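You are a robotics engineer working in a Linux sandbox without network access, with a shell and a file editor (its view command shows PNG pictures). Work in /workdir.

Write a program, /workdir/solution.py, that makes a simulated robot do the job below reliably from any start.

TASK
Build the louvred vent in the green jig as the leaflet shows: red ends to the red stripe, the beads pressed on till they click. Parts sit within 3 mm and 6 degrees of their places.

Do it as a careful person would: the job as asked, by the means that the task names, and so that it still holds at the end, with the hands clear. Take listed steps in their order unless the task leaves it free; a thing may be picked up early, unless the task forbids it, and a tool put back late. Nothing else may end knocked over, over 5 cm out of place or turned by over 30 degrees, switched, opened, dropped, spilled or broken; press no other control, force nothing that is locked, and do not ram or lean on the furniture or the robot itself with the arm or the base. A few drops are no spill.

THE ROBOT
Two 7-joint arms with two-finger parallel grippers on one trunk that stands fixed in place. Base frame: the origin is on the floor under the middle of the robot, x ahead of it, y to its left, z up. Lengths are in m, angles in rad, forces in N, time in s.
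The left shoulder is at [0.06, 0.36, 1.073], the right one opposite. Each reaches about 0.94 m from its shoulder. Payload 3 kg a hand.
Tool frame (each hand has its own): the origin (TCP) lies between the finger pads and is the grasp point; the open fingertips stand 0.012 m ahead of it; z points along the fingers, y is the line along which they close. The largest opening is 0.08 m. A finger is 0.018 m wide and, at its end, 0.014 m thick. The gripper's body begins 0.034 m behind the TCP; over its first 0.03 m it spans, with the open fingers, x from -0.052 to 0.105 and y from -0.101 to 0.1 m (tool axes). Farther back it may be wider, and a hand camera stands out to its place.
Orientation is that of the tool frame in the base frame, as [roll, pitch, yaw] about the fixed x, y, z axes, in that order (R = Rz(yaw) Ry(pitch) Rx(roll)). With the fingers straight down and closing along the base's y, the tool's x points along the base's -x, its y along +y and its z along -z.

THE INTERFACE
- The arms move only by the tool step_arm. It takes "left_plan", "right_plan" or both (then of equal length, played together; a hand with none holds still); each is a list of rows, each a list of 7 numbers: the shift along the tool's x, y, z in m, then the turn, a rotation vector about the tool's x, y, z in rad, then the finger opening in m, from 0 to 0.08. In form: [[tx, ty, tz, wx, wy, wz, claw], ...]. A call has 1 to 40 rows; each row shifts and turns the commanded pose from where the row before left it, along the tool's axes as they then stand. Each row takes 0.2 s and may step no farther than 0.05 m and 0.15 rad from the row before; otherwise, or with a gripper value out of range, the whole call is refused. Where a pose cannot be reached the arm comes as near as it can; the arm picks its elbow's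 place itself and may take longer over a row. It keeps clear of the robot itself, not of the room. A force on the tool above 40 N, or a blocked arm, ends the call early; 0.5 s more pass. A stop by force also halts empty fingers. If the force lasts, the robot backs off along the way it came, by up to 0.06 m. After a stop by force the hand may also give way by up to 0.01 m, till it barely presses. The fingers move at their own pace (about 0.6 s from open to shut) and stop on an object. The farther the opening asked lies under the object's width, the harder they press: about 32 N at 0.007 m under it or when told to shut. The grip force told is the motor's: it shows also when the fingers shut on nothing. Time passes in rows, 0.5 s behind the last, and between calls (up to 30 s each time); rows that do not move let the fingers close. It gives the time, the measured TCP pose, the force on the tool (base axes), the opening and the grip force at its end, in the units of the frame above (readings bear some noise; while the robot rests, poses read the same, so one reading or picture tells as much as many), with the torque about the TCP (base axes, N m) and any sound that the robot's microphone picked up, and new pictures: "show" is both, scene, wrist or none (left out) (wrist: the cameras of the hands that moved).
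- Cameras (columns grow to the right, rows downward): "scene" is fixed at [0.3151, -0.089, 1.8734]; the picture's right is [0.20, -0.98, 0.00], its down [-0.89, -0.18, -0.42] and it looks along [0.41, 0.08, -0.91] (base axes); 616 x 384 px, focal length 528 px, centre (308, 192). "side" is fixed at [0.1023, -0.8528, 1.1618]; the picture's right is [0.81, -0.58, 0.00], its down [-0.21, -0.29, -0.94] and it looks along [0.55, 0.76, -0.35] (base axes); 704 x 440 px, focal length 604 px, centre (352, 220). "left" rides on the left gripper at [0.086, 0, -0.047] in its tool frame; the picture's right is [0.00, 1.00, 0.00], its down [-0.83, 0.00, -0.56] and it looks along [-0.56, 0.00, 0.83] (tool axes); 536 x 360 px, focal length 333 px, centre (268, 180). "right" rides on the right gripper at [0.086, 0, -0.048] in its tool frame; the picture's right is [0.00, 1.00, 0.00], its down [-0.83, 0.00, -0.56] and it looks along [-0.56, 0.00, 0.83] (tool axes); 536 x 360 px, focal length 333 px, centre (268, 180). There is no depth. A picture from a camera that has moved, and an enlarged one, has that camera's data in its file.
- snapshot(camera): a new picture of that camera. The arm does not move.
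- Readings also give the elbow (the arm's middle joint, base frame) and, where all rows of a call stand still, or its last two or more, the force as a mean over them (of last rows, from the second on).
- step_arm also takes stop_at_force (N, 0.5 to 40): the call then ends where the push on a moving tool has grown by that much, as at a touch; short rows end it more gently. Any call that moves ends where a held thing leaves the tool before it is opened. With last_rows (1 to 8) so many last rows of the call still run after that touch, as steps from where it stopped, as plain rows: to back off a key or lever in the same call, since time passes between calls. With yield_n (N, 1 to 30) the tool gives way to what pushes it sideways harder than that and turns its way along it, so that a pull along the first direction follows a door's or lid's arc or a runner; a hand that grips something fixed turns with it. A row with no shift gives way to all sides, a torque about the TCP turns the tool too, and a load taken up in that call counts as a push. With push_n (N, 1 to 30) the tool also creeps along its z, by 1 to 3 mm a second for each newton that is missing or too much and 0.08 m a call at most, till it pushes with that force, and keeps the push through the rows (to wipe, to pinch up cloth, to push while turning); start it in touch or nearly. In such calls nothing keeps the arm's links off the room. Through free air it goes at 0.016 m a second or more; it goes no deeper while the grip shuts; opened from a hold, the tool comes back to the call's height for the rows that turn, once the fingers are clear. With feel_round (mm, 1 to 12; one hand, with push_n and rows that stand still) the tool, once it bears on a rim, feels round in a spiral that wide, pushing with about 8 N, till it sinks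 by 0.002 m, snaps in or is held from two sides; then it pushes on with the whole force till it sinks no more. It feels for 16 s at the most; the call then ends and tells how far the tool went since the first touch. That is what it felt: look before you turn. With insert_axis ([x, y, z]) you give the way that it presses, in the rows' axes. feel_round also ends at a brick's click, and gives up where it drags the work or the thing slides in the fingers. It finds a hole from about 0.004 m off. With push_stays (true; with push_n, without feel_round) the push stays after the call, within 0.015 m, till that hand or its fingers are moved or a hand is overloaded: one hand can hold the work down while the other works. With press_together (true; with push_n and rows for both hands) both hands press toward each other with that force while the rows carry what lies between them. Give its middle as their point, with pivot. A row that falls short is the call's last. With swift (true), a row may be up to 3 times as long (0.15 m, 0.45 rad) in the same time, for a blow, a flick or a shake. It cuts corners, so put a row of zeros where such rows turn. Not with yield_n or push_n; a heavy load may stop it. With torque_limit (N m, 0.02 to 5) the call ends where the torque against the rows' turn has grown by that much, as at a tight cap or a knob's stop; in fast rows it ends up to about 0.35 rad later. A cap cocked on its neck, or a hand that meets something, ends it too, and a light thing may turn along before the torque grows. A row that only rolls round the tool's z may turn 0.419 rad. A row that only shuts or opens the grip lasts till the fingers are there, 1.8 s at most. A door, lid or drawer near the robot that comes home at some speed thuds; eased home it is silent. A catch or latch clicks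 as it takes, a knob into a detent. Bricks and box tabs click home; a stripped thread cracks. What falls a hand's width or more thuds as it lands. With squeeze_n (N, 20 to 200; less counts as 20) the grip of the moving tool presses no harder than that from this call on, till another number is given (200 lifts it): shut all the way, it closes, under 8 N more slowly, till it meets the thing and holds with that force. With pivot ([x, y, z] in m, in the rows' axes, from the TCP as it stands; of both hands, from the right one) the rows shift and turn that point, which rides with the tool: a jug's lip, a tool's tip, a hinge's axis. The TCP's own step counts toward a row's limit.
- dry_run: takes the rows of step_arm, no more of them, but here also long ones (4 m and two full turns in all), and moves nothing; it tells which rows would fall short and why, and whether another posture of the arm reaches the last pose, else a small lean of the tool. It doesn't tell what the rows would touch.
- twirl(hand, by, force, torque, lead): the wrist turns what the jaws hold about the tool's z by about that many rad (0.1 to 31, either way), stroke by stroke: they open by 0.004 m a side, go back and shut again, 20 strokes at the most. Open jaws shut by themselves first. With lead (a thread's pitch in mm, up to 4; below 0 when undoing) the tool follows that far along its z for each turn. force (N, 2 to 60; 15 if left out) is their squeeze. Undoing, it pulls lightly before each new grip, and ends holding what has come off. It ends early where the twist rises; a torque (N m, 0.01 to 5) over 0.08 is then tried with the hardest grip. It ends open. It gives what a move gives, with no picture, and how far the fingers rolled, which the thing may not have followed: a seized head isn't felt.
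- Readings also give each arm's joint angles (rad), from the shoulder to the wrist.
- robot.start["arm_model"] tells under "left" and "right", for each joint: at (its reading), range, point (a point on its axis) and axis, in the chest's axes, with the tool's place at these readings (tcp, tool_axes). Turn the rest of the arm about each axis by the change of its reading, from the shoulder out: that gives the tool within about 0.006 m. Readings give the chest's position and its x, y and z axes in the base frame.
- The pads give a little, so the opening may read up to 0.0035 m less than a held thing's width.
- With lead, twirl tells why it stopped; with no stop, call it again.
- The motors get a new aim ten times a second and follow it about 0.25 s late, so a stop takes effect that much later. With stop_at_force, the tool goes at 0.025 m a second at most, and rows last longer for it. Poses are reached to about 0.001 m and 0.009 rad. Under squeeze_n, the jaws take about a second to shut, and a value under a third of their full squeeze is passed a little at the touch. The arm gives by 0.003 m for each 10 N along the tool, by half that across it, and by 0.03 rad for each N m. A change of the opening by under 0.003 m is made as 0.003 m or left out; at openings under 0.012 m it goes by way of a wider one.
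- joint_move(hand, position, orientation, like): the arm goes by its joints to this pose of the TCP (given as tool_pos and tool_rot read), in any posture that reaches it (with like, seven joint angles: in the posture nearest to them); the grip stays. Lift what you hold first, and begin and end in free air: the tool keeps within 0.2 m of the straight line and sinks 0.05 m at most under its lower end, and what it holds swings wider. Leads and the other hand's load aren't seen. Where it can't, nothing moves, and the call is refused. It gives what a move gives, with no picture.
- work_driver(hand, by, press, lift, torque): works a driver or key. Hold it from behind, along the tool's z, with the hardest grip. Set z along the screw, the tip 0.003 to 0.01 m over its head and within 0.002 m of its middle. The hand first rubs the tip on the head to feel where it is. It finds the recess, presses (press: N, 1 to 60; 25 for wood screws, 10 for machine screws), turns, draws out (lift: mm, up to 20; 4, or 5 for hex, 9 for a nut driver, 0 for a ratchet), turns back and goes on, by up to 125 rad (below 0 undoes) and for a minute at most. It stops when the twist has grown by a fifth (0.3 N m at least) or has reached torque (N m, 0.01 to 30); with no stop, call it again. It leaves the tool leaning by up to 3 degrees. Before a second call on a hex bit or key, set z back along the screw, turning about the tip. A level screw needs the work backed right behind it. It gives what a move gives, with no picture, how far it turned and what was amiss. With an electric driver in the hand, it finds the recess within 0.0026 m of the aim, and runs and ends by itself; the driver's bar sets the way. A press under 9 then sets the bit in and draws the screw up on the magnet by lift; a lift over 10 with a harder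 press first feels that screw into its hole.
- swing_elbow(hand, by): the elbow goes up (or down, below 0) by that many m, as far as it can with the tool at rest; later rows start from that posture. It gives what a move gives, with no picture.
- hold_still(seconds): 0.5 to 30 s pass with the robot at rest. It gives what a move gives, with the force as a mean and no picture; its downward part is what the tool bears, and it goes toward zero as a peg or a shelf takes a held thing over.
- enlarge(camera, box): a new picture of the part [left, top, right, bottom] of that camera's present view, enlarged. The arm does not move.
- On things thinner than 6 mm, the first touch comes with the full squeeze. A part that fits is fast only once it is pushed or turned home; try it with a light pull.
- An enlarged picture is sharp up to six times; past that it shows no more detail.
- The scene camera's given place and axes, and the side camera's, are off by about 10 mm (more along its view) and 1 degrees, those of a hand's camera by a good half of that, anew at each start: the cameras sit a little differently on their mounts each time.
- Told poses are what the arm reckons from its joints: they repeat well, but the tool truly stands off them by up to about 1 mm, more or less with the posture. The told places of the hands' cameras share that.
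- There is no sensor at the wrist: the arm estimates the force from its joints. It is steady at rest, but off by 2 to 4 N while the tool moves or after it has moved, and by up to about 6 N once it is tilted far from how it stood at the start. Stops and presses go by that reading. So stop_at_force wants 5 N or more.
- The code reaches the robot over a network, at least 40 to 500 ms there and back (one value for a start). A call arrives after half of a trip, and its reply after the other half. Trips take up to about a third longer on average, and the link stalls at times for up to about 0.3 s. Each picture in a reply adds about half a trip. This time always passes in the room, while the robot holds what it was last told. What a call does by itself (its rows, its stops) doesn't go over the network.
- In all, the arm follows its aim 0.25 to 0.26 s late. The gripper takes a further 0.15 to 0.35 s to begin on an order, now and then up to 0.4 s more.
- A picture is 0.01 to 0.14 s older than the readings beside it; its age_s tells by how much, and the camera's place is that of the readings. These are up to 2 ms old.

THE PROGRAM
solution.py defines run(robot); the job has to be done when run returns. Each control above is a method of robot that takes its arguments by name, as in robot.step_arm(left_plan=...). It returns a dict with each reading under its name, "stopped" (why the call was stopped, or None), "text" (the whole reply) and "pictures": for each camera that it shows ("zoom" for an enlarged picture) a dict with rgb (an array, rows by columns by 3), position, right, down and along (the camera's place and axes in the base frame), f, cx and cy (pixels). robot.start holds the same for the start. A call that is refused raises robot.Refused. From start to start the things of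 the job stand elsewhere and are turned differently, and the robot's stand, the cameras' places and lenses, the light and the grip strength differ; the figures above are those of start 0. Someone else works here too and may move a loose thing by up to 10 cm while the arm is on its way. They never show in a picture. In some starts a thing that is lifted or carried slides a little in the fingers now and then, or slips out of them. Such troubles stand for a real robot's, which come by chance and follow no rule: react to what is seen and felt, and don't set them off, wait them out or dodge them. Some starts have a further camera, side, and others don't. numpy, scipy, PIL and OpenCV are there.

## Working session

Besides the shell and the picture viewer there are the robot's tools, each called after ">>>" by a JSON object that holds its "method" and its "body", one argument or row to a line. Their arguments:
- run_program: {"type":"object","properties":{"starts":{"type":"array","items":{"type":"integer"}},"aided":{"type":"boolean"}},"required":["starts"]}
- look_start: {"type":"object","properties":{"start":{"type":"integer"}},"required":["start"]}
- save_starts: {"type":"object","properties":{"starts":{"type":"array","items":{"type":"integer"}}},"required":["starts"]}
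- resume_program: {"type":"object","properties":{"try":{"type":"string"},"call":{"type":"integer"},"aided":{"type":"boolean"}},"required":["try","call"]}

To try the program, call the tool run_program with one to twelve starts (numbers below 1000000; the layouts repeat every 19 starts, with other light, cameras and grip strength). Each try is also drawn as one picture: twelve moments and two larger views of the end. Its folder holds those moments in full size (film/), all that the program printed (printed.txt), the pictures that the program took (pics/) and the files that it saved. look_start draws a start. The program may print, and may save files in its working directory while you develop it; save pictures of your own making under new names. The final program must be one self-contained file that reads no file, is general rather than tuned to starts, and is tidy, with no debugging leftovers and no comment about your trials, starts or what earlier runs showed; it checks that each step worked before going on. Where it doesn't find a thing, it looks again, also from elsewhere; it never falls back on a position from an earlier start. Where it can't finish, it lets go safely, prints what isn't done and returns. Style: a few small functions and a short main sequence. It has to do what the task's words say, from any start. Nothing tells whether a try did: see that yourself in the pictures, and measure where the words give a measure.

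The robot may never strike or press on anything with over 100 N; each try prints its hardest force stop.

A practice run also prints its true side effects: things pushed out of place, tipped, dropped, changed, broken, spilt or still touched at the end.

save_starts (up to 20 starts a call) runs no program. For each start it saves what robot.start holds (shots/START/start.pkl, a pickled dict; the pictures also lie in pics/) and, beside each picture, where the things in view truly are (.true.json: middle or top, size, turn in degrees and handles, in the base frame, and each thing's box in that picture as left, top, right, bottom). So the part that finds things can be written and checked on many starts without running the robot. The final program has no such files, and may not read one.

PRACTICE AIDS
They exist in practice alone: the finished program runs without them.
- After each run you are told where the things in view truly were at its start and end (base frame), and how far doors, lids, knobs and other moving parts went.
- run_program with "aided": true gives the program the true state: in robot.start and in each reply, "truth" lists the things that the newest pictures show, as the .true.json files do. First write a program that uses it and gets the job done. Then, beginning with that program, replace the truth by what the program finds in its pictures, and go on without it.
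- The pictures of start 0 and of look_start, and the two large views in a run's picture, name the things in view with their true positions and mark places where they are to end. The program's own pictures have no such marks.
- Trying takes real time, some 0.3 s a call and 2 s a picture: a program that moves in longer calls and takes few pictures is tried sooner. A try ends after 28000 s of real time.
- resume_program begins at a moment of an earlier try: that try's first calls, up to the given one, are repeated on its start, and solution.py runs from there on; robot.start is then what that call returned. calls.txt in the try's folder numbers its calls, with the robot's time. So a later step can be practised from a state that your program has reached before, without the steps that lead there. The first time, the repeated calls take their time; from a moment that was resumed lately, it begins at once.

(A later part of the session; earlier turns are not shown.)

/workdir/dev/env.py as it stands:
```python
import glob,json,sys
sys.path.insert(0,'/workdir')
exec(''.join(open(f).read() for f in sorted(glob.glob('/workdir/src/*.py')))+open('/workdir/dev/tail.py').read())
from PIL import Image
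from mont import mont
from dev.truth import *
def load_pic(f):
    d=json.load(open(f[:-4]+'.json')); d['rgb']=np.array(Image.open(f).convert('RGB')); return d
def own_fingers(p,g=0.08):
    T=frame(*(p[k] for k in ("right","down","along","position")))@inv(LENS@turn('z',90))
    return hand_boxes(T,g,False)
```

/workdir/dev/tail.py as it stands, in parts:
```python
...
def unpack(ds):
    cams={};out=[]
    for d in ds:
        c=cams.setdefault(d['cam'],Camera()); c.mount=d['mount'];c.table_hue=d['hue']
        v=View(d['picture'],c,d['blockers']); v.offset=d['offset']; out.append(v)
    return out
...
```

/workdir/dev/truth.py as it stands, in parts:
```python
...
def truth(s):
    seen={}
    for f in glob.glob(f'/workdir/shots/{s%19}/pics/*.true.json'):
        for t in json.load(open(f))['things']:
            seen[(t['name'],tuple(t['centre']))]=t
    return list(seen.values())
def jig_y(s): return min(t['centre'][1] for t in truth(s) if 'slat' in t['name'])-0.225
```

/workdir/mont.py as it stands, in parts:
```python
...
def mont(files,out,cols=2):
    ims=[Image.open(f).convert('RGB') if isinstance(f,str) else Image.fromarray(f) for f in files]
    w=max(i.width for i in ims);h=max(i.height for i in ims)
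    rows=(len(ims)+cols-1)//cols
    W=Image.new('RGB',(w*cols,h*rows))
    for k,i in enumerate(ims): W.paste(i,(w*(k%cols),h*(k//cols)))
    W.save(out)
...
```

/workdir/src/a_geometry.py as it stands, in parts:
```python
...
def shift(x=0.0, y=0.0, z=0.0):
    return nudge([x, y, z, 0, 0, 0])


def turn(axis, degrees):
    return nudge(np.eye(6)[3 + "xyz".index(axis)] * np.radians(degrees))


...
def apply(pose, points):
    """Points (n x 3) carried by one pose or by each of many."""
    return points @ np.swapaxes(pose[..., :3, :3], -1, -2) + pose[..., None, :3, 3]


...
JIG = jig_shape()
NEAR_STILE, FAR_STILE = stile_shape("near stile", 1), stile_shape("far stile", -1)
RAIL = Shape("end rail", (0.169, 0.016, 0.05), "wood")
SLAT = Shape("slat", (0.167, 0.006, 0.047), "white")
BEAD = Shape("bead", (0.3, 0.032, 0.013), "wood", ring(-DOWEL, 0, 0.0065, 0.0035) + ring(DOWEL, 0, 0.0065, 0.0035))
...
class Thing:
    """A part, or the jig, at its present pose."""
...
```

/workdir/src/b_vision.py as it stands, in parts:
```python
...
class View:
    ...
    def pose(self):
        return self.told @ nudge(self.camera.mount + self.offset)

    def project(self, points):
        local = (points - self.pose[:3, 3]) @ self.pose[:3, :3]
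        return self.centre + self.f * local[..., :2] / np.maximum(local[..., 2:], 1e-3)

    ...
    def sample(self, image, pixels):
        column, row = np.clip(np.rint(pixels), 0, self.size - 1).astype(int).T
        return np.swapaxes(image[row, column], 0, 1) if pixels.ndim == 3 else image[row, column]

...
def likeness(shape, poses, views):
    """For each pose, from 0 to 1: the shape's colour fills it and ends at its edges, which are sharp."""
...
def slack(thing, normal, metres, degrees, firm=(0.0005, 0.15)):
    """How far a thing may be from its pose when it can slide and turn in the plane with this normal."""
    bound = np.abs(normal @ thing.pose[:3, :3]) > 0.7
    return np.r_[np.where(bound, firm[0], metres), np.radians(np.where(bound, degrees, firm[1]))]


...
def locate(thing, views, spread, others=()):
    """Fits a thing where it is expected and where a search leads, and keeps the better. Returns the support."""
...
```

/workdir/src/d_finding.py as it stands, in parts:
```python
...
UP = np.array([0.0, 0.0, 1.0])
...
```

View /workdir/start0/pics/000_scene.png

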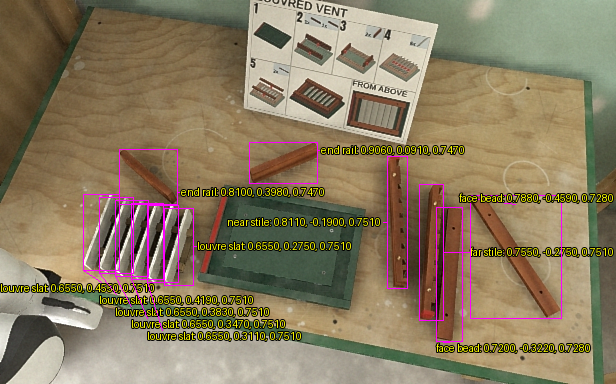

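>>> {"method": "run_program", "body": {
  "starts": [1,4,5,6,7,8,9,10]
}}

```text
start 1: the program ran to its end; ended at 66 s after 38 calls; force stops 0; side effects: none; picture: runs/009_start1/film.png
truly, at the start (base frame, m): near stile middle [0.741, -0.212, 0.751], turned 8.0 degrees; far stile middle [0.679, -0.287, 0.751], turned 3.0 degrees; end rail middle [0.82, 0.437, 0.747], turned 143.0 degrees; end rail middle [0.835, 0.218, 0.747], turned 2.0 degrees; louvre slat middle [0.655, 0.405, 0.751], turned -90.0 degrees; louvre slat middle [0.655, 0.369, 0.751], turned -90.0 degrees; louvre slat middle [0.655, 0.333, 0.751], turned -90.0 degrees; louvre slat middle [0.655, 0.297, 0.751], turned -90.0 degrees; louvre slat middle [0.655, 0.261, 0.751], turned -90.0 degrees; louvre slat middle [0.655, 0.225, 0.751], turned -90.0 degrees; face bead middle [0.753, -0.361, 0.728], turned -2.0 degrees; face bead middle [0.699, -0.484, 0.728], turned -178.0 degrees
truly, at the end (base frame, m): near stile middle [0.741, -0.212, 0.751], turned 8.0 degrees; far stile middle [0.679, -0.287, 0.751], turned 3.0 degrees; end rail middle [0.82, 0.437, 0.747], turned 143.0 degrees; end rail middle [0.835, 0.218, 0.747], turned 2.0 degrees; louvre slat middle [0.655, 0.405, 0.751], turned -90.0 degrees; louvre slat middle [0.655, 0.369, 0.751], turned -90.0 degrees; louvre slat middle [0.655, 0.333, 0.751], turned -90.0 degrees; louvre slat middle [0.655, 0.297, 0.751], turned -90.0 degrees; louvre slat middle [0.655, 0.261, 0.751], turned -90.0 degrees; louvre slat middle [0.655, 0.225, 0.751], turned -90.0 degrees; face bead middle [0.753, -0.361, 0.728], turned -2.0 degrees; face bead middle [0.699, -0.484, 0.728], turned -178.0 degrees
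jig [702.9 -8.1 730.9 | 0.00 0.00 -89.79]
 bundle [709.0 -1.4 732.6 | -0.00 -0.00 -89.90] [-0.80 -1.11 3.87 | 0.34 0.14 -0.21]
 tips [-0.94 -2.65 3.27 | 0.34 0.14 -0.21] 0.6875
left 6 [0.18 0.29]
 bundle [708.9 -0.1 729.2 | -0.00 0.00 -90.23] [-0.00 2.36 6.73 | -0.67 0.07 -0.18]
 tips [0.03 2.60 5.52 | -0.67 0.07 -0.18] 0.75
right 6 [0.18 0.31]

start 4: the program ran to its end; ended at 65 s after 37 calls; force stops 0; side effects: none; picture: runs/009_start4/film.png
truly, at the start (base frame, m): near stile middle [0.772, -0.287, 0.751], turned 4.0 degrees; far stile middle [0.711, -0.42, 0.751], turned -3.0 degrees; end rail middle [0.855, 0.039, 0.747], turned 19.0 degrees; end rail middle [0.686, 0.411, 0.747], turned -144.0 degrees; louvre slat middle [0.655, 0.305, 0.751], turned -90.0 degrees; louvre slat middle [0.655, 0.269, 0.751], turned -90.0 degrees; louvre slat middle [0.655, 0.233, 0.751], turned -90.0 degrees; louvre slat middle [0.655, 0.197, 0.751], turned -90.0 degrees; louvre slat middle [0.655, 0.161, 0.751], turned -90.0 degrees; louvre slat middle [0.655, 0.125, 0.751], turned -90.0 degrees; face bead middle [0.751, -0.611, 0.728], turned -56.0 degrees; face bead middle [0.701, -0.357, 0.728], turned -176.0 degrees
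truly, at the end (base frame, m): near stile middle [0.772, -0.287, 0.751], turned 4.0 degrees; far stile middle [0.711, -0.42, 0.751], turned -3.0 degrees; end rail middle [0.855, 0.039, 0.747], turned 19.0 degrees; end rail middle [0.686, 0.411, 0.747], turned -144.0 degrees; louvre slat middle [0.655, 0.305, 0.751], turned -90.0 degrees; louvre slat middle [0.655, 0.269, 0.751], turned -90.0 degrees; louvre slat middle [0.655, 0.233, 0.751], turned -90.0 degrees; louvre slat middle [0.655, 0.197, 0.751], turned -90.0 degrees; louvre slat middle [0.655, 0.161, 0.751], turned -90.0 degrees; louvre slat middle [0.655, 0.125, 0.751], turned -90.0 degrees; face bead middle [0.751, -0.611, 0.728], turned -56.0 degrees; face bead middle [0.701, -0.357, 0.728], turned -176.0 degrees
jig [710.9 -89.5 735.0 | 0.00 0.00 -89.70]
 bundle [709.3 -99.9 732.2 | -0.00 -0.00 -89.85] [-10.83 -4.01 -5.07 | -0.48 -0.46 -0.22]
 tips [-10.47 -5.38 -5.01 | -0.48 -0.46 -0.22] 0.8
left 6 [0.18 0.29]
 bundle [709.1 -100.8 730.3 | -0.00 0.00 -89.76] [2.57 0.90 4.21 | 0.27 -0.15 -0.30]
 tips [3.23 1.08 3.29 | 0.27 -0.15 -0.30] 0.8
right 6 [0.21 0.32]

start 5: the program ran to its end; ended at 70 s after 39 calls; force stops 0; side effects: none; picture: runs/009_start5/film.png
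truly, at the start (base frame, m): near stile middle [0.7, -0.295, 0.751], turned 1.0 degrees; far stile middle [0.69, -0.354, 0.751], turned 179.0 degrees; end rail middle [0.852, -0.008, 0.747], turned -1.0 degrees; end rail middle [0.856, 0.311, 0.747], turned 34.0 degrees; louvre slat middle [0.655, 0.355, 0.751], turned -90.0 degrees; louvre slat middle [0.655, 0.319, 0.751], turned -90.0 degrees; louvre slat middle [0.655, 0.283, 0.751], turned -90.0 degrees; louvre slat middle [0.655, 0.247, 0.751], turned -90.0 degrees; louvre slat middle [0.655, 0.211, 0.751], turned -90.0 degrees; louvre slat middle [0.655, 0.175, 0.751], turned -90.0 degrees; face bead middle [0.755, -0.414, 0.728], turned 5.0 degrees; face bead middle [0.716, -0.523, 0.728], turned -19.0 degrees
truly, at the end (base frame, m): near stile middle [0.7, -0.295, 0.751], turned 1.0 degrees; far stile middle [0.69, -0.354, 0.751], turned 179.0 degrees; end rail middle [0.852, -0.008, 0.747], turned -1.0 degrees; end rail middle [0.856, 0.311, 0.747], turned 34.0 degrees; louvre slat middle [0.655, 0.355, 0.751], turned -90.0 degrees; louvre slat middle [0.655, 0.319, 0.751], turned -90.0 degrees; louvre slat middle [0.655, 0.283, 0.751], turned -90.0 degrees; louvre slat middle [0.655, 0.247, 0.751], turned -90.0 degrees; louvre slat middle [0.655, 0.211, 0.751], turned -90.0 degrees; louvre slat middle [0.655, 0.175, 0.751], turned -90.0 degrees; face bead middle [0.755, -0.414, 0.728], turned 5.0 degrees; face bead middle [0.716, -0.523, 0.728], turned -19.0 degrees
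jig [693.3 -53.0 745.8 | 0.00 0.00 -90.76]
 bundle [709.5 -48.9 732.3 | -0.00 -0.00 -89.78] [3.81 -4.11 -6.85 | -0.17 -0.36 -0.03]
 tips [4.05 -4.64 -6.55 | -0.17 -0.36 -0.03] 0.8
left 6 [0.21 0.36]
 bundle [709.6 -50.6 730.4 | -0.00 0.00 -89.93] [1.70 -3.63 7.57 | 0.54 -0.01 0.52]
 tips [2.11 -3.23 6.26 | 0.54 -0.01 0.52] 0.6666666666666666
right 6 [0.23 0.36]

start 6: the program ran to its end; ended at 66 s after 38 calls; force stops 0; side effects: none; picture: runs/009_start6/film.png
truly, at the start (base frame, m): near stile middle [0.752, -0.338, 0.751], turned -178.0 degrees; far stile middle [0.689, -0.406, 0.751], turned -173.0 degrees; end rail middle [0.796, 0.234, 0.747], turned 179.0 degrees; end rail middle [0.896, 0.105, 0.747], turned -167.0 degrees; louvre slat middle [0.655, 0.255, 0.751], turned -90.0 degrees; louvre slat middle [0.655, 0.219, 0.751], turned -90.0 degrees; louvre slat middle [0.655, 0.183, 0.751], turned -90.0 degrees; louvre slat middle [0.655, 0.147, 0.751], turned -90.0 degrees; louvre slat middle [0.655, 0.111, 0.751], turned -90.0 degrees; louvre slat middle [0.655, 0.075, 0.751], turned -90.0 degrees; face bead middle [0.843, -0.504, 0.728], turned 3.0 degrees; face bead middle [0.769, -0.639, 0.728], turned -10.0 degrees
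truly, at the end (base frame, m): near stile middle [0.752, -0.338, 0.751], turned -178.0 degrees; far stile middle [0.689, -0.406, 0.751], turned -173.0 degrees; end rail middle [0.796, 0.234, 0.747], turned 179.0 degrees; end rail middle [0.896, 0.105, 0.747], turned -167.0 degrees; louvre slat middle [0.655, 0.255, 0.751], turned -90.0 degrees; louvre slat middle [0.655, 0.219, 0.751], turned -90.0 degrees; louvre slat middle [0.655, 0.183, 0.751], turned -90.0 degrees; louvre slat middle [0.655, 0.147, 0.751], turned -90.0 degrees; louvre slat middle [0.655, 0.111, 0.751], turned -90.0 degrees; louvre slat middle [0.655, 0.075, 0.751], turned -90.0 degrees; face bead middle [0.843, -0.504, 0.728], turned 3.0 degrees; face bead middle [0.769, -0.639, 0.728], turned -10.0 degrees
jig [732.4 -152.5 717.3 | 0.00 0.00 -89.93]
 bundle [709.6 -150.7 732.6 | 0.00 -0.00 -90.03] [-0.52 -0.49 0.07 | -0.26 -0.12 -0.01]
 tips [-0.19 -1.75 -0.68 | -0.26 -0.12 -0.01] 0.8
left 6 [0.15 0.3 ]
 bundle [710.0 -149.8 730.7 | 0.00 0.00 -89.89] [4.53 -7.92 -11.93 | 0.41 0.05 -0.68]
 tips [5.30 -8.29 -13.33 | 0.41 0.05 -0.68] 0.8
right 6 [0.19 0.29]

start 7: the program ran to its end; ended at 69 s after 38 calls; force stops 0; side effects: none; picture: runs/009_start7/film.png
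truly, at the start (base frame, m): near stile middle [0.568, -0.248, 0.751], turned 99.0 degrees; far stile middle [0.857, -0.339, 0.751], turned 174.0 degrees; end rail middle [0.884, 0.392, 0.747], turned -118.0 degrees; end rail middle [0.837, 0.145, 0.747], turned -1.0 degrees; louvre slat middle [0.655, 0.355, 0.751], turned -90.0 degrees; louvre slat middle [0.655, 0.319, 0.751], turned -90.0 degrees; louvre slat middle [0.655, 0.283, 0.751], turned -90.0 degrees; louvre slat middle [0.655, 0.247, 0.751], turned -90.0 degrees; louvre slat middle [0.655, 0.211, 0.751], turned -90.0 degrees; louvre slat middle [0.655, 0.175, 0.751], turned -90.0 degrees; face bead middle [0.821, -0.413, 0.728], turned -177.0 degrees; face bead middle [0.828, -0.483, 0.728], turned -2.0 degrees
truly, at the end (base frame, m): near stile middle [0.568, -0.248, 0.751], turned 99.0 degrees; far stile middle [0.857, -0.339, 0.751], turned 174.0 degrees; end rail middle [0.884, 0.392, 0.747], turned -118.0 degrees; end rail middle [0.837, 0.145, 0.747], turned -1.0 degrees; louvre slat middle [0.655, 0.355, 0.751], turned -90.0 degrees; louvre slat middle [0.655, 0.319, 0.751], turned -90.0 degrees; louvre slat middle [0.655, 0.283, 0.751], turned -90.0 degrees; louvre slat middle [0.655, 0.247, 0.751], turned -90.0 degrees; louvre slat middle [0.655, 0.211, 0.751], turned -90.0 degrees; louvre slat middle [0.655, 0.175, 0.751], turned -90.0 degrees; face bead middle [0.821, -0.413, 0.728], turned -177.0 degrees; face bead middle [0.828, -0.483, 0.728], turned -2.0 degrees
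jig [723.3 -66.5 754.8 | 0.00 0.00 -90.68]
 bundle [710.0 -50.0 732.0 | -0.00 0.00 -89.91] [-3.56 -0.26 -0.47 | 0.13 0.19 0.08]
 tips [-4.21 -1.33 -0.55 | 0.13 0.19 0.08] 0.75
left 6 [0.16 0.29]
 bundle [709.6 -50.2 729.7 | 0.00 0.00 -89.94] [2.96 -2.92 2.89 | 0.21 0.44 0.53]
 tips [3.19 -2.90 1.57 | 0.21 0.44 0.53] 0.625
right 6 [0.17 0.3 ]

start 8: the program ran to its end; ended at 70 s after 38 calls; force stops 0; side effects: none; picture: runs/009_start8/film.png
truly, at the start (base frame, m): near stile middle [0.834, -0.202, 0.751], turned -169.0 degrees; far stile middle [0.865, -0.287, 0.751], turned 173.0 degrees; end rail middle [0.916, 0.205, 0.747], turned 141.0 degrees; end rail middle [0.834, 0.376, 0.747], turned -119.0 degrees; louvre slat middle [0.655, 0.405, 0.751], turned -90.0 degrees; louvre slat middle [0.655, 0.369, 0.751], turned -90.0 degrees; louvre slat middle [0.655, 0.333, 0.751], turned -90.0 degrees; louvre slat middle [0.655, 0.297, 0.751], turned -90.0 degrees; louvre slat middle [0.655, 0.261, 0.751], turned -90.0 degrees; louvre slat middle [0.655, 0.225, 0.751], turned -90.0 degrees; face bead middle [0.765, -0.364, 0.728], turned 2.0 degrees; face bead middle [0.806, -0.481, 0.728], turned -176.0 degrees
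truly, at the end (base frame, m): near stile middle [0.834, -0.202, 0.751], turned -169.0 degrees; far stile middle [0.865, -0.287, 0.751], turned 173.0 degrees; end rail middle [0.916, 0.205, 0.747], turned 141.0 degrees; end rail middle [0.834, 0.376, 0.747], turned -119.0 degrees; louvre slat middle [0.655, 0.405, 0.751], turned -90.0 degrees; louvre slat middle [0.655, 0.369, 0.751], turned -90.0 degrees; louvre slat middle [0.655, 0.333, 0.751], turned -90.0 degrees; louvre slat middle [0.655, 0.297, 0.751], turned -90.0 degrees; louvre slat middle [0.655, 0.261, 0.751], turned -90.0 degrees; louvre slat middle [0.655, 0.225, 0.751], turned -90.0 degrees; face bead middle [0.765, -0.364, 0.728], turned 2.0 degrees; face bead middle [0.806, -0.481, 0.728], turned -176.0 degrees
jig [694.3 -9.7 745.5 | 0.00 0.00 -89.66]
 bundle [709.1 0.1 731.4 | 0.00 -0.00 -89.99] [-5.66 -0.59 -2.13 | 0.05 0.38 -0.35]
 tips [-5.73 -1.20 -2.24 | 0.05 0.38 -0.35] 0.8
left 6 [0.21 0.36]
 bundle [710.2 0.3 730.4 | 0.00 0.00 -89.87] [-2.90 6.78 -0.56 | 0.13 0.26 0.09]
 tips [-2.20 7.23 -2.45 | 0.13 0.26 0.09] 0.8
right 6 [0.2  0.36]

start 9: the program ran to its end; ended at 71 s after 37 calls; force stops 0; side effects: none; picture: runs/009_start9/film.png
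truly, at the start (base frame, m): near stile middle [0.74, -0.228, 0.751], turned -2.0 degrees; far stile middle [0.792, -0.293, 0.751], turned 3.0 degrees; end rail middle [0.675, 0.467, 0.747], turned 83.0 degrees; end rail middle [0.795, 0.332, 0.747], turned 163.0 degrees; louvre slat middle [0.655, 0.405, 0.751], turned -90.0 degrees; louvre slat middle [0.655, 0.369, 0.751], turned -90.0 degrees; louvre slat middle [0.655, 0.333, 0.751], turned -90.0 degrees; louvre slat middle [0.655, 0.297, 0.751], turned -90.0 degrees; louvre slat middle [0.655, 0.261, 0.751], turned -90.0 degrees; louvre slat middle [0.655, 0.225, 0.751], turned -90.0 degrees; face bead middle [0.76, -0.359, 0.728], turned 3.0 degrees; face bead middle [0.732, -0.488, 0.728], turned 28.0 degrees
truly, at the end (base frame, m): near stile middle [0.74, -0.228, 0.751], turned -2.0 degrees; far stile middle [0.792, -0.293, 0.751], turned 3.0 degrees; end rail middle [0.675, 0.467, 0.747], turned 83.0 degrees; end rail middle [0.795, 0.332, 0.747], turned 163.0 degrees; louvre slat middle [0.655, 0.405, 0.751], turned -90.0 degrees; louvre slat middle [0.655, 0.369, 0.751], turned -90.0 degrees; louvre slat middle [0.655, 0.333, 0.751], turned -90.0 degrees; louvre slat middle [0.655, 0.297, 0.751], turned -90.0 degrees; louvre slat middle [0.655, 0.261, 0.751], turned -90.0 degrees; louvre slat middle [0.655, 0.225, 0.751], turned -90.0 degrees; face bead middle [0.76, -0.359, 0.728], turned 3.0 degrees; face bead middle [0.732, -0.488, 0.728], turned 28.0 degrees
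jig [727.3 -3.9 752.9 | 0.00 0.00 -90.26]
 bundle [709.8 -0.8 730.8 | 0.00 -0.00 -89.93] [1.49 -4.59 5.19 | -0.16 -0.51 -0.00]
 tips [1.82 -5.34 3.96 | -0.16 -0.51 -0.00] 0.75
left 6 [0.17 0.31]
 bundle [710.0 0.2 730.0 | 0.00 0.00 -89.81] [-3.68 -2.52 0.05 | 0.20 0.43 -0.48]
 tips [-2.77 -2.36 -1.87 | 0.20 0.43 -0.48] 0.8
right 6 [0.18 0.28]

start 10: the program ran to its end; ended at 67 s after 39 calls; force stops 0; side effects: none; picture: runs/009_start10/film.png
truly, at the start (base frame, m): near stile middle [0.774, -0.285, 0.751], turned -1.0 degrees; far stile middle [0.686, -0.345, 0.751], turned 3.0 degrees; end rail middle [0.807, 0.242, 0.747], turned 9.0 degrees; end rail middle [0.917, 0.266, 0.747], turned -160.0 degrees; louvre slat middle [0.655, 0.355, 0.751], turned -90.0 degrees; louvre slat middle [0.655, 0.319, 0.751], turned -90.0 degrees; louvre slat middle [0.655, 0.283, 0.751], turned -90.0 degrees; louvre slat middle [0.655, 0.247, 0.751], turned -90.0 degrees; louvre slat middle [0.655, 0.211, 0.751], turned -90.0 degrees; louvre slat middle [0.655, 0.175, 0.751], turned -90.0 degrees; face bead middle [0.767, -0.422, 0.728], turned -3.0 degrees; face bead middle [0.736, -0.496, 0.728], turned 4.0 degrees
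truly, at the end (base frame, m): near stile middle [0.774, -0.285, 0.751], turned -1.0 degrees; far stile middle [0.686, -0.345, 0.751], turned 3.0 degrees; end rail middle [0.807, 0.242, 0.747], turned 9.0 degrees; end rail middle [0.917, 0.266, 0.747], turned -160.0 degrees; louvre slat middle [0.655, 0.355, 0.751], turned -90.0 degrees; louvre slat middle [0.655, 0.319, 0.751], turned -90.0 degrees; louvre slat middle [0.655, 0.283, 0.751], turned -90.0 degrees; louvre slat middle [0.655, 0.247, 0.751], turned -90.0 degrees; louvre slat middle [0.655, 0.211, 0.751], turned -90.0 degrees; louvre slat middle [0.655, 0.175, 0.751], turned -90.0 degrees; face bead middle [0.767, -0.422, 0.728], turned -3.0 degrees; face bead middle [0.736, -0.496, 0.728], turned 4.0 degrees
jig [703.4 -42.3 762.1 | 0.00 0.00 -90.82]
 bundle [709.3 -49.1 731.4 | -0.00 -0.00 -89.72] [0.49 -5.20 -1.07 | -0.03 -0.02 -0.71]
 tips [0.53 -5.85 -0.91 | -0.03 -0.02 -0.71] 0.75
left 6 [0.19 0.33]
 bundle [710.0 -49.8 729.9 | -0.00 0.00 -89.95] [-3.40 -8.99 -4.02 | -0.75 -0.45 0.39]
 tips [-2.51 -8.88 -6.03 | -0.75 -0.45 0.39] 0.75
right 6 [0.15 0.29]
```

```bash
cd /workdir && cat mont.py && mkdir -p sur && for d in runs/008_start* runs/009_start*; do s=${d##*start}; cp $d/survey.pkl sur/$s.pkl 2>/dev/null || find $d -name survey.pkl; done; ls sur; cat > t.py <<'E'
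exec(open('dev/env.py').read())
ims=[]
for s in (0,7,4):
    D=pickle.load(open(f'sur/{s}.pkl','rb'))
    for h in ('left','right'):
        ims+=[d['picture']['rgb'] for d in D[h]['sur']]
mont(ims,'pics/m.png',4)
E
python3 t.py
```

```text
import sys
from PIL import Image
def mont(files,out,cols=2):
    ims=[Image.open(f).convert('RGB') if isinstance(f,str) else Image.fromarray(f) for f in files]
    w=max(i.width for i in ims);h=max(i.height for i in ims)
    rows=(len(ims)+cols-1)//cols
    W=Image.new('RGB',(w*cols,h*rows))
    for k,i in enumerate(ims): W.paste(i,(w*(k%cols),h*(k//cols)))
    W.save(out)
if __name__=='__main__':
    mont(sys.argv[3:],sys.argv[1],int(sys.argv[2]))
0.pkl
1.pkl
10.pkl
2.pkl
3.pkl
4.pkl
5.pkl
6.pkl
7.pkl
8.pkl
9.pkl
```

View /workdir/pics/m.png

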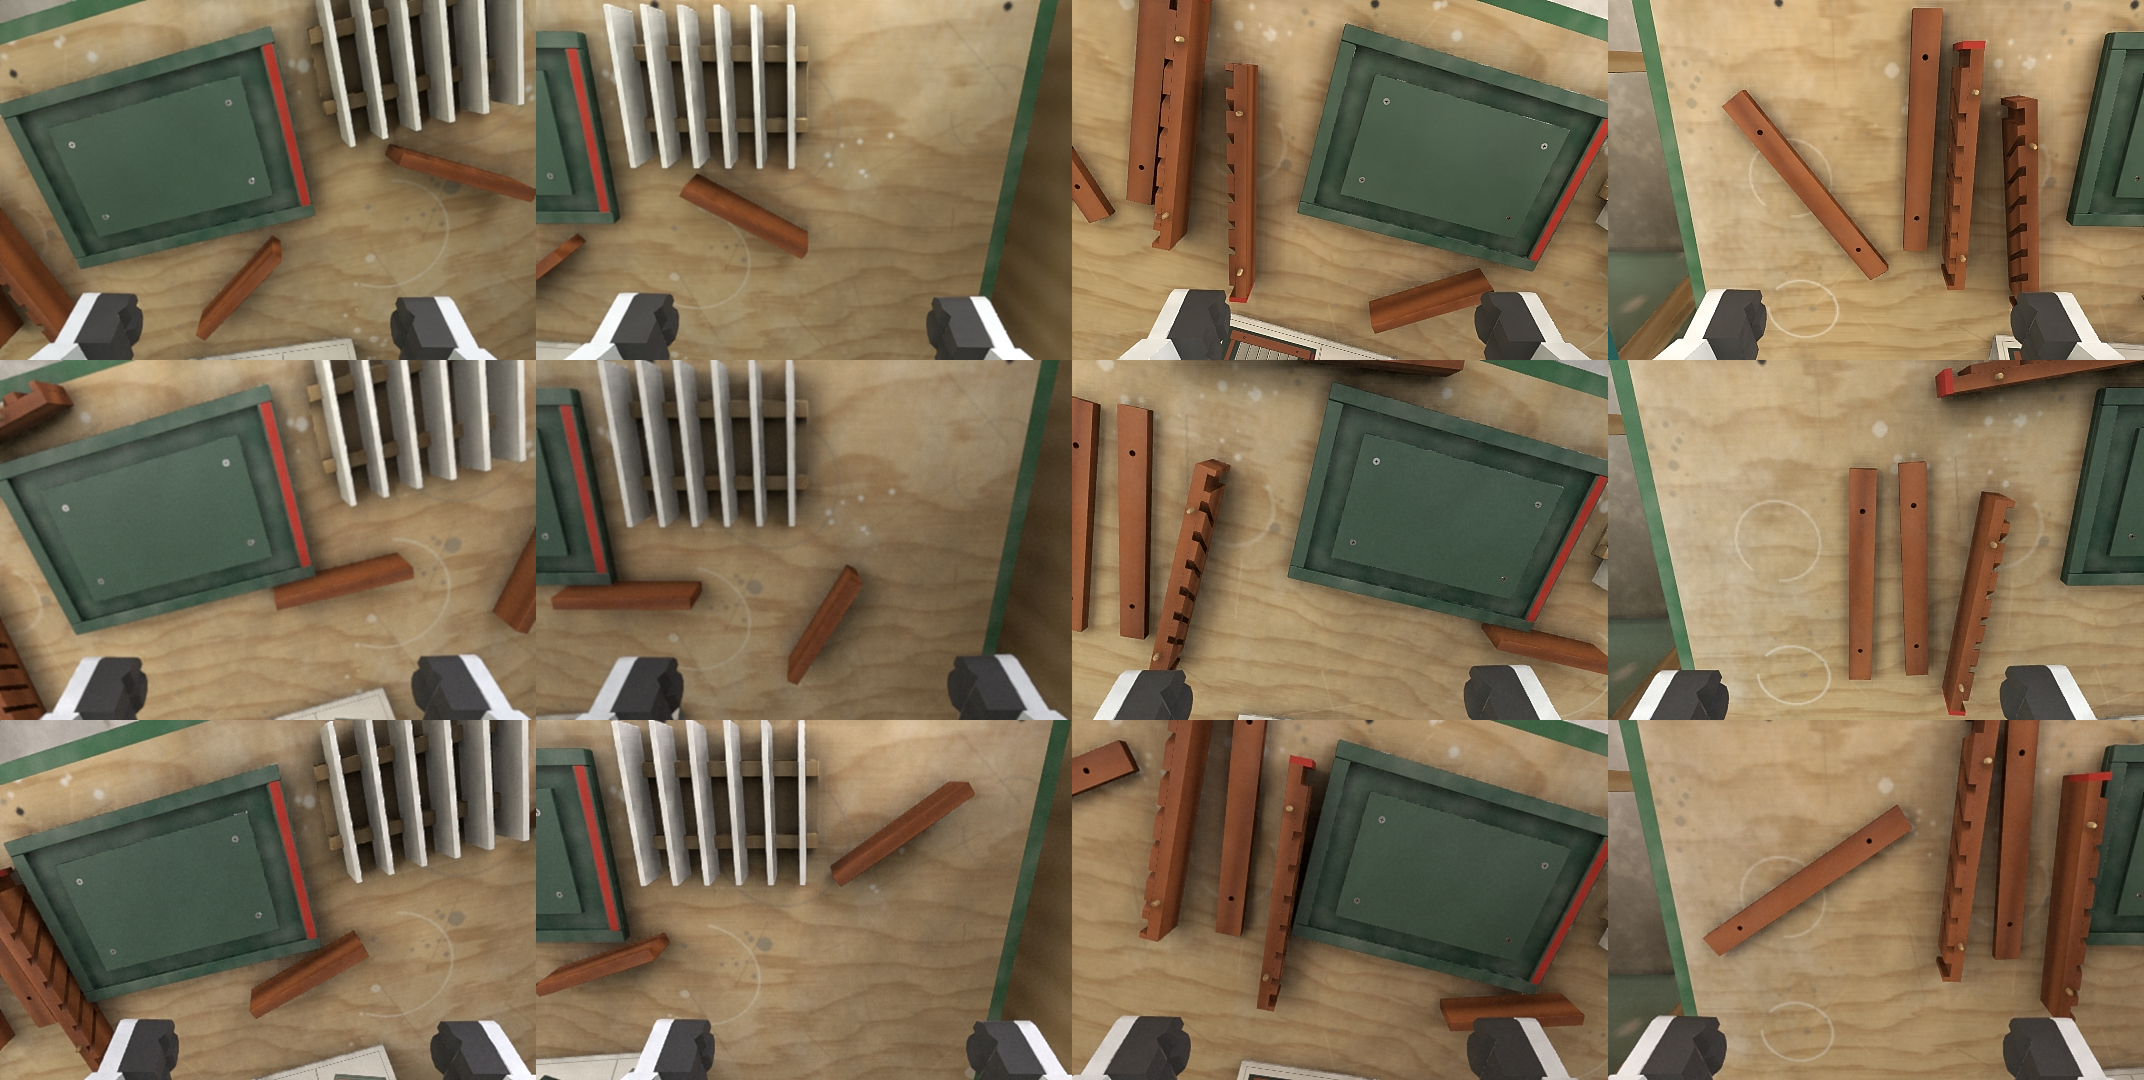

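```bash
cd /workdir && cat >> dev/env.py <<'E'
def true_things(s):
    """Things at their true start poses."""
    out=[]
    for t in truth(s):
        n=t['name']; yaw=t.get('turn_deg',t.get('turn'))
        sh={'near stile':NEAR_STILE,'far stile':FAR_STILE,'end rail':RAIL,'louvre slat':SLAT,'face bead':BEAD}.get(n)
        if sh is None: continue
        z={RAIL:0.747,SLAT:0.7515,BEAD:0.7285}.get(sh,0.747)
        out.append(Thing(sh,shift(*t['centre'][:2],z)@turn('z',yaw+90*(sh in(RAIL,SLAT)))))
    return out
def true_jig(s): return Thing(JIG,shift(0.71,jig_y(s),0.73)@turn('z',-90))
E
python3 - <<'E'
exec(open('dev/env.py').read())
print(truth(0)[0])
for s in range(19):
    st=pickle.load(open(f'shots/{s}/start.pkl','rb'))
    print(s, round(jig_y(s),3), np.round(st['pictures']['scene']['position'],2), list(st['pictures']), st['chest position'], st['pictures']['left']['f'],st['pictures']['left']['rgb'].shape)
E
```

```text
{'name': 'near stile', 'centre': [0.811, -0.19, 0.751], 'size': [0.3, 0.022, 0.059], 'yaw': -170.0, 'tilt': 0, 'foot_top_z': [0.722, 0.781]}
0 0.05 [ 0.32 -0.09  1.87] ['scene', 'right', 'left', 'side'] [0.0, 0.0, 1.0731] 332.9 (360, 536, 3)
1 0.0 [ 0.55 -0.11  1.88] ['scene', 'right', 'left', 'side'] [-0.0002, 0.0, 1.073] 332.9 (360, 536, 3)
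2 -0.15 [ 0.6  -0.24  1.89] ['scene', 'right', 'left', 'side'] [-0.0001, -0.0, 1.0731] 332.9 (360, 536, 3)
3 -0.05 [0.37 0.02 1.83] ['scene', 'right', 'left', 'side'] [0.0, -0.0001, 1.073] 332.9 (360, 536, 3)
4 -0.1 [ 0.53 -0.02  1.96] ['scene', 'right', 'left', 'side'] [0.0001, -0.0002, 1.0731] 332.9 (360, 536, 3)
5 -0.05 [ 0.53 -0.23  1.86] ['scene', 'right', 'left', 'side'] [0.0001, 0.0001, 1.073] 332.9 (360, 536, 3)
6 -0.15 [ 0.47 -0.63  2.13] ['scene', 'right', 'left', 'side'] [-0.0001, 0.0001, 1.0729] 332.9 (360, 536, 3)
7 -0.05 [ 0.51 -0.39  1.81] ['scene', 'right', 'left', 'side'] [0.0, -0.0, 1.073] 332.9 (360, 536, 3)
8 0.0 [ 0.56 -0.06  1.85] ['scene', 'right', 'left', 'side'] [-0.0001, 0.0001, 1.073] 332.9 (360, 536, 3)
9 0.0 [ 0.42 -0.2   1.85] ['scene', 'right', 'left', 'side'] [0.0001, 0.0, 1.073] 332.9 (360, 536, 3)
10 -0.05 [ 0.35 -0.36  2.11] ['scene', 'right', 'left', 'side'] [0.0001, 0.0001, 1.073] 332.9 (360, 536, 3)
11 -0.05 [ 0.5  -0.27  1.87] ['scene', 'right', 'left', 'side'] [0.0002, -0.0, 1.0729] 332.9 (360, 536, 3)
12 -0.05 [ 0.47 -0.28  1.85] ['scene', 'right', 'left', 'side'] [0.0, 0.0, 1.0729] 332.9 (360, 536, 3)
13 -0.05 [ 0.69 -0.04  1.87] ['scene', 'right', 'left', 'side'] [0.0001, 0.0001, 1.0729] 332.9 (360, 536, 3)
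14 0.0 [ 0.37 -0.01  2.21] ['scene', 'right', 'left', 'side'] [0.0, 0.0001, 1.0731] 332.9 (360, 536, 3)
15 -0.15 [ 0.48 -0.36  1.83] ['scene', 'right', 'left', 'side'] [-0.0002, -0.0002, 1.073] 332.9 (360, 536, 3)
16 0.0 [0.52 0.03 1.86] ['scene', 'right', 'left', 'side'] [0.0, 0.0, 1.073] 332.9 (360, 536, 3)
17 0.05 [ 0.55 -0.01  1.9 ] ['scene', 'right', 'left', 'side'] [0.0, -0.0, 1.073] 332.9 (360, 536, 3)
18 0.05 [ 0.49 -0.13  1.91] ['scene', 'right', 'left', 'side'] [0.0, -0.0001, 1.0729] 332.9 (360, 536, 3)
```

```bash
cd /workdir && sed -i "s/yaw=t.get('turn_deg',t.get('turn'))/yaw=t['yaw']/" dev/env.py && cat > t.py <<'E'
exec(open('dev/env.py').read())
def sightings(shape, views, jig, roll=0):
    """Poses in which the shape could rest on the table: its colour runs all along their top."""
    height, step = shape.half[2 - bool(roll)], 0.004
    grid = np.moveaxis(np.mgrid[-0.3:0.4:step, -0.75:0.75:step, 0:1], 0, 3)[:, :, 0] + jig.pose[:3, 3]
    grid[..., 2] += height - JIG.half[2]
    seen, match = np.zeros((2, *grid.shape[:2]), np.float32)
    for view in views:
        evidence = view.sample(view.evidence(shape.colour), view.project(grid + (0, 0, height - 0.003)))
        seen, match = seen + evidence[..., 0], match + evidence[..., 0] * evidence[..., 1]
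    match, poses, size = match / np.maximum(seen, 1), [], int(shape.half[0] / step) - 1
    for yaw in np.arange(0, 180, 2.5):
        line = np.zeros((2 * size + 1, 2 * size + 1), np.float32)
        line[tuple(np.rint(size + np.outer(turn("z", yaw)[:2, 0], np.arange(-size, size + 1))).astype(int))] = 1
        for middle in grid[cv2.filter2D(match, -1, line / line.sum()) > 0.88]:
            poses.append(turn("z", yaw) @ turn("x", roll)); poses[-1][:3, 3] = middle
    return np.array(poses).reshape(-1, 4, 4)
for s in map(int,sys.argv[1:]):
    D=pickle.load(open(f'sur/{s}.pkl','rb'))
    V=unpack(D['left']['sur']+D['right']['sur']); jig=Thing(JIG,D['right']['jig'])
    T=true_things(s); print('start',s)
    for shape,n in ((NEAR_STILE,2),(RAIL,2),(BEAD,2),(SLAT,6)):
        t0=time.time(); P=sightings(shape,V,jig); t1=time.time()
        L=likeness(shape,P,V); t2=time.time(); o=[]
        for k in range(n+2):
            if not len(L) or L.max()<=0: break
            th=Thing(shape,P[L.argmax()]); l=L.max()
            loc=np.abs(apply(inv(th.pose),P[:,:3,3])); L[(loc[:,0]<shape.half[0])&(loc[:,1]<shape.half[1]+0.008)]=0
            sup=locate(th,V,slack(th,UP,0.004,1.5,(0.003,0.15)))
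            tr=min(T,key=lambda t:norm((t.pose-th.pose)[:2,3]))
            o.append('%.2f/%.2f/%.2f %s %.0f'%(l,likeness(shape,th.pose[None],V)[0],sup,tr.shape.name[:6],1000*norm((tr.pose-th.pose)[:2,3])))
        print('  ',shape.name[:6],len(P),'%.1f %.1f %.1f'%(t1-t0,t2-t1,time.time()-t2),' | '.join(o))
E
python3 t.py 0 4 7
```

```text
start 0
   near s 798 0.4 0.1 0.8 0.68/0.75/0.94 near s 2 | 0.68/0.75/0.94 far st 1 | 0.44/0.44/0.53 bead 5 | 0.42/0.57/0.43 bead 21
   end ra 5960 0.3 0.3 0.4 0.75/0.76/0.89 end ra 2 | 0.73/0.79/0.91 end ra 1 | 0.69/0.65/0.54 near s 67 | 0.69/0.67/0.60 far st 64
   bead 2061 0.3 0.1 0.6 0.76/0.81/0.80 bead 1 | 0.75/0.84/0.94 bead 2 | 0.57/0.72/0.70 near s 3 | 0.55/0.69/0.59 far st 3
   slat 10081 0.5 0.6 0.8 0.76/0.82/0.70 slat 2 | 0.75/0.77/0.90 slat 2 | 0.74/0.78/0.90 slat 2 | 0.72/0.78/0.89 slat 2 | 0.69/0.78/0.90 slat 2 | 0.67/0.79/0.88 slat 1 | 0.55/0.54/0.39 bead 205 | 0.49/0.49/0.23 bead 226
start 4
   near s 426 0.4 0.0 0.4 0.74/0.74/0.95 far st 2 | 0.68/0.70/0.85 near s 2 | 0.55/0.51/0.25 bead 5
   end ra 4231 0.3 0.2 0.6 0.68/0.66/0.46 bead 67 | 0.68/0.76/0.93 end ra 1 | 0.67/0.66/0.56 far st 64 | 0.67/0.66/0.53 near s 59
   bead 1769 0.3 0.1 0.6 0.75/0.78/0.79 bead 20 | 0.71/0.83/0.84 bead 1 | 0.56/0.64/0.56 near s 3 | 0.54/0.71/0.60 far st 29
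   slat 7803 0.4 0.5 0.5 0.80/0.82/0.93 slat 3 | 0.75/0.77/0.89 slat 2 | 0.73/0.78/0.91 slat 2 | 0.71/0.77/0.90 slat 3 | 0.70/0.74/0.93 slat 3 | 0.70/0.77/0.90 slat 3 | 0.61/0.56/0.45 bead 190 | 0.52/0.48/0.26 bead 198
start 7
   near s 391 0.4 0.0 0.4 0.67/0.70/0.83 far st 23 | 0.66/0.63/0.67 bead 5
   end ra 3485 0.3 0.2 0.6 0.70/0.68/0.52 far st 66 | 0.69/0.69/0.58 far st 66 | 0.66/0.65/0.62 bead 17 | 0.65/0.67/0.80 end ra 2
   bead 1491 0.3 0.1 0.6 0.77/0.81/0.94 bead 1 | 0.75/0.84/0.94 bead 1 | 0.54/0.68/0.52 far st 4 | 0.16/0.60/0.56 near s 9
   slat 2086 0.3 0.1 0.8 0.77/0.83/0.79 slat 2 | 0.73/0.75/0.92 slat 2 | 0.70/0.75/0.87 slat 2 | 0.68/0.76/0.84 slat 2 | 0.67/0.76/0.86 slat 2 | 0.64/0.77/0.90 slat 2 | 0.46/0.42/0.21 bead 214 | 0.45/0.47/0.29 bead 273
```

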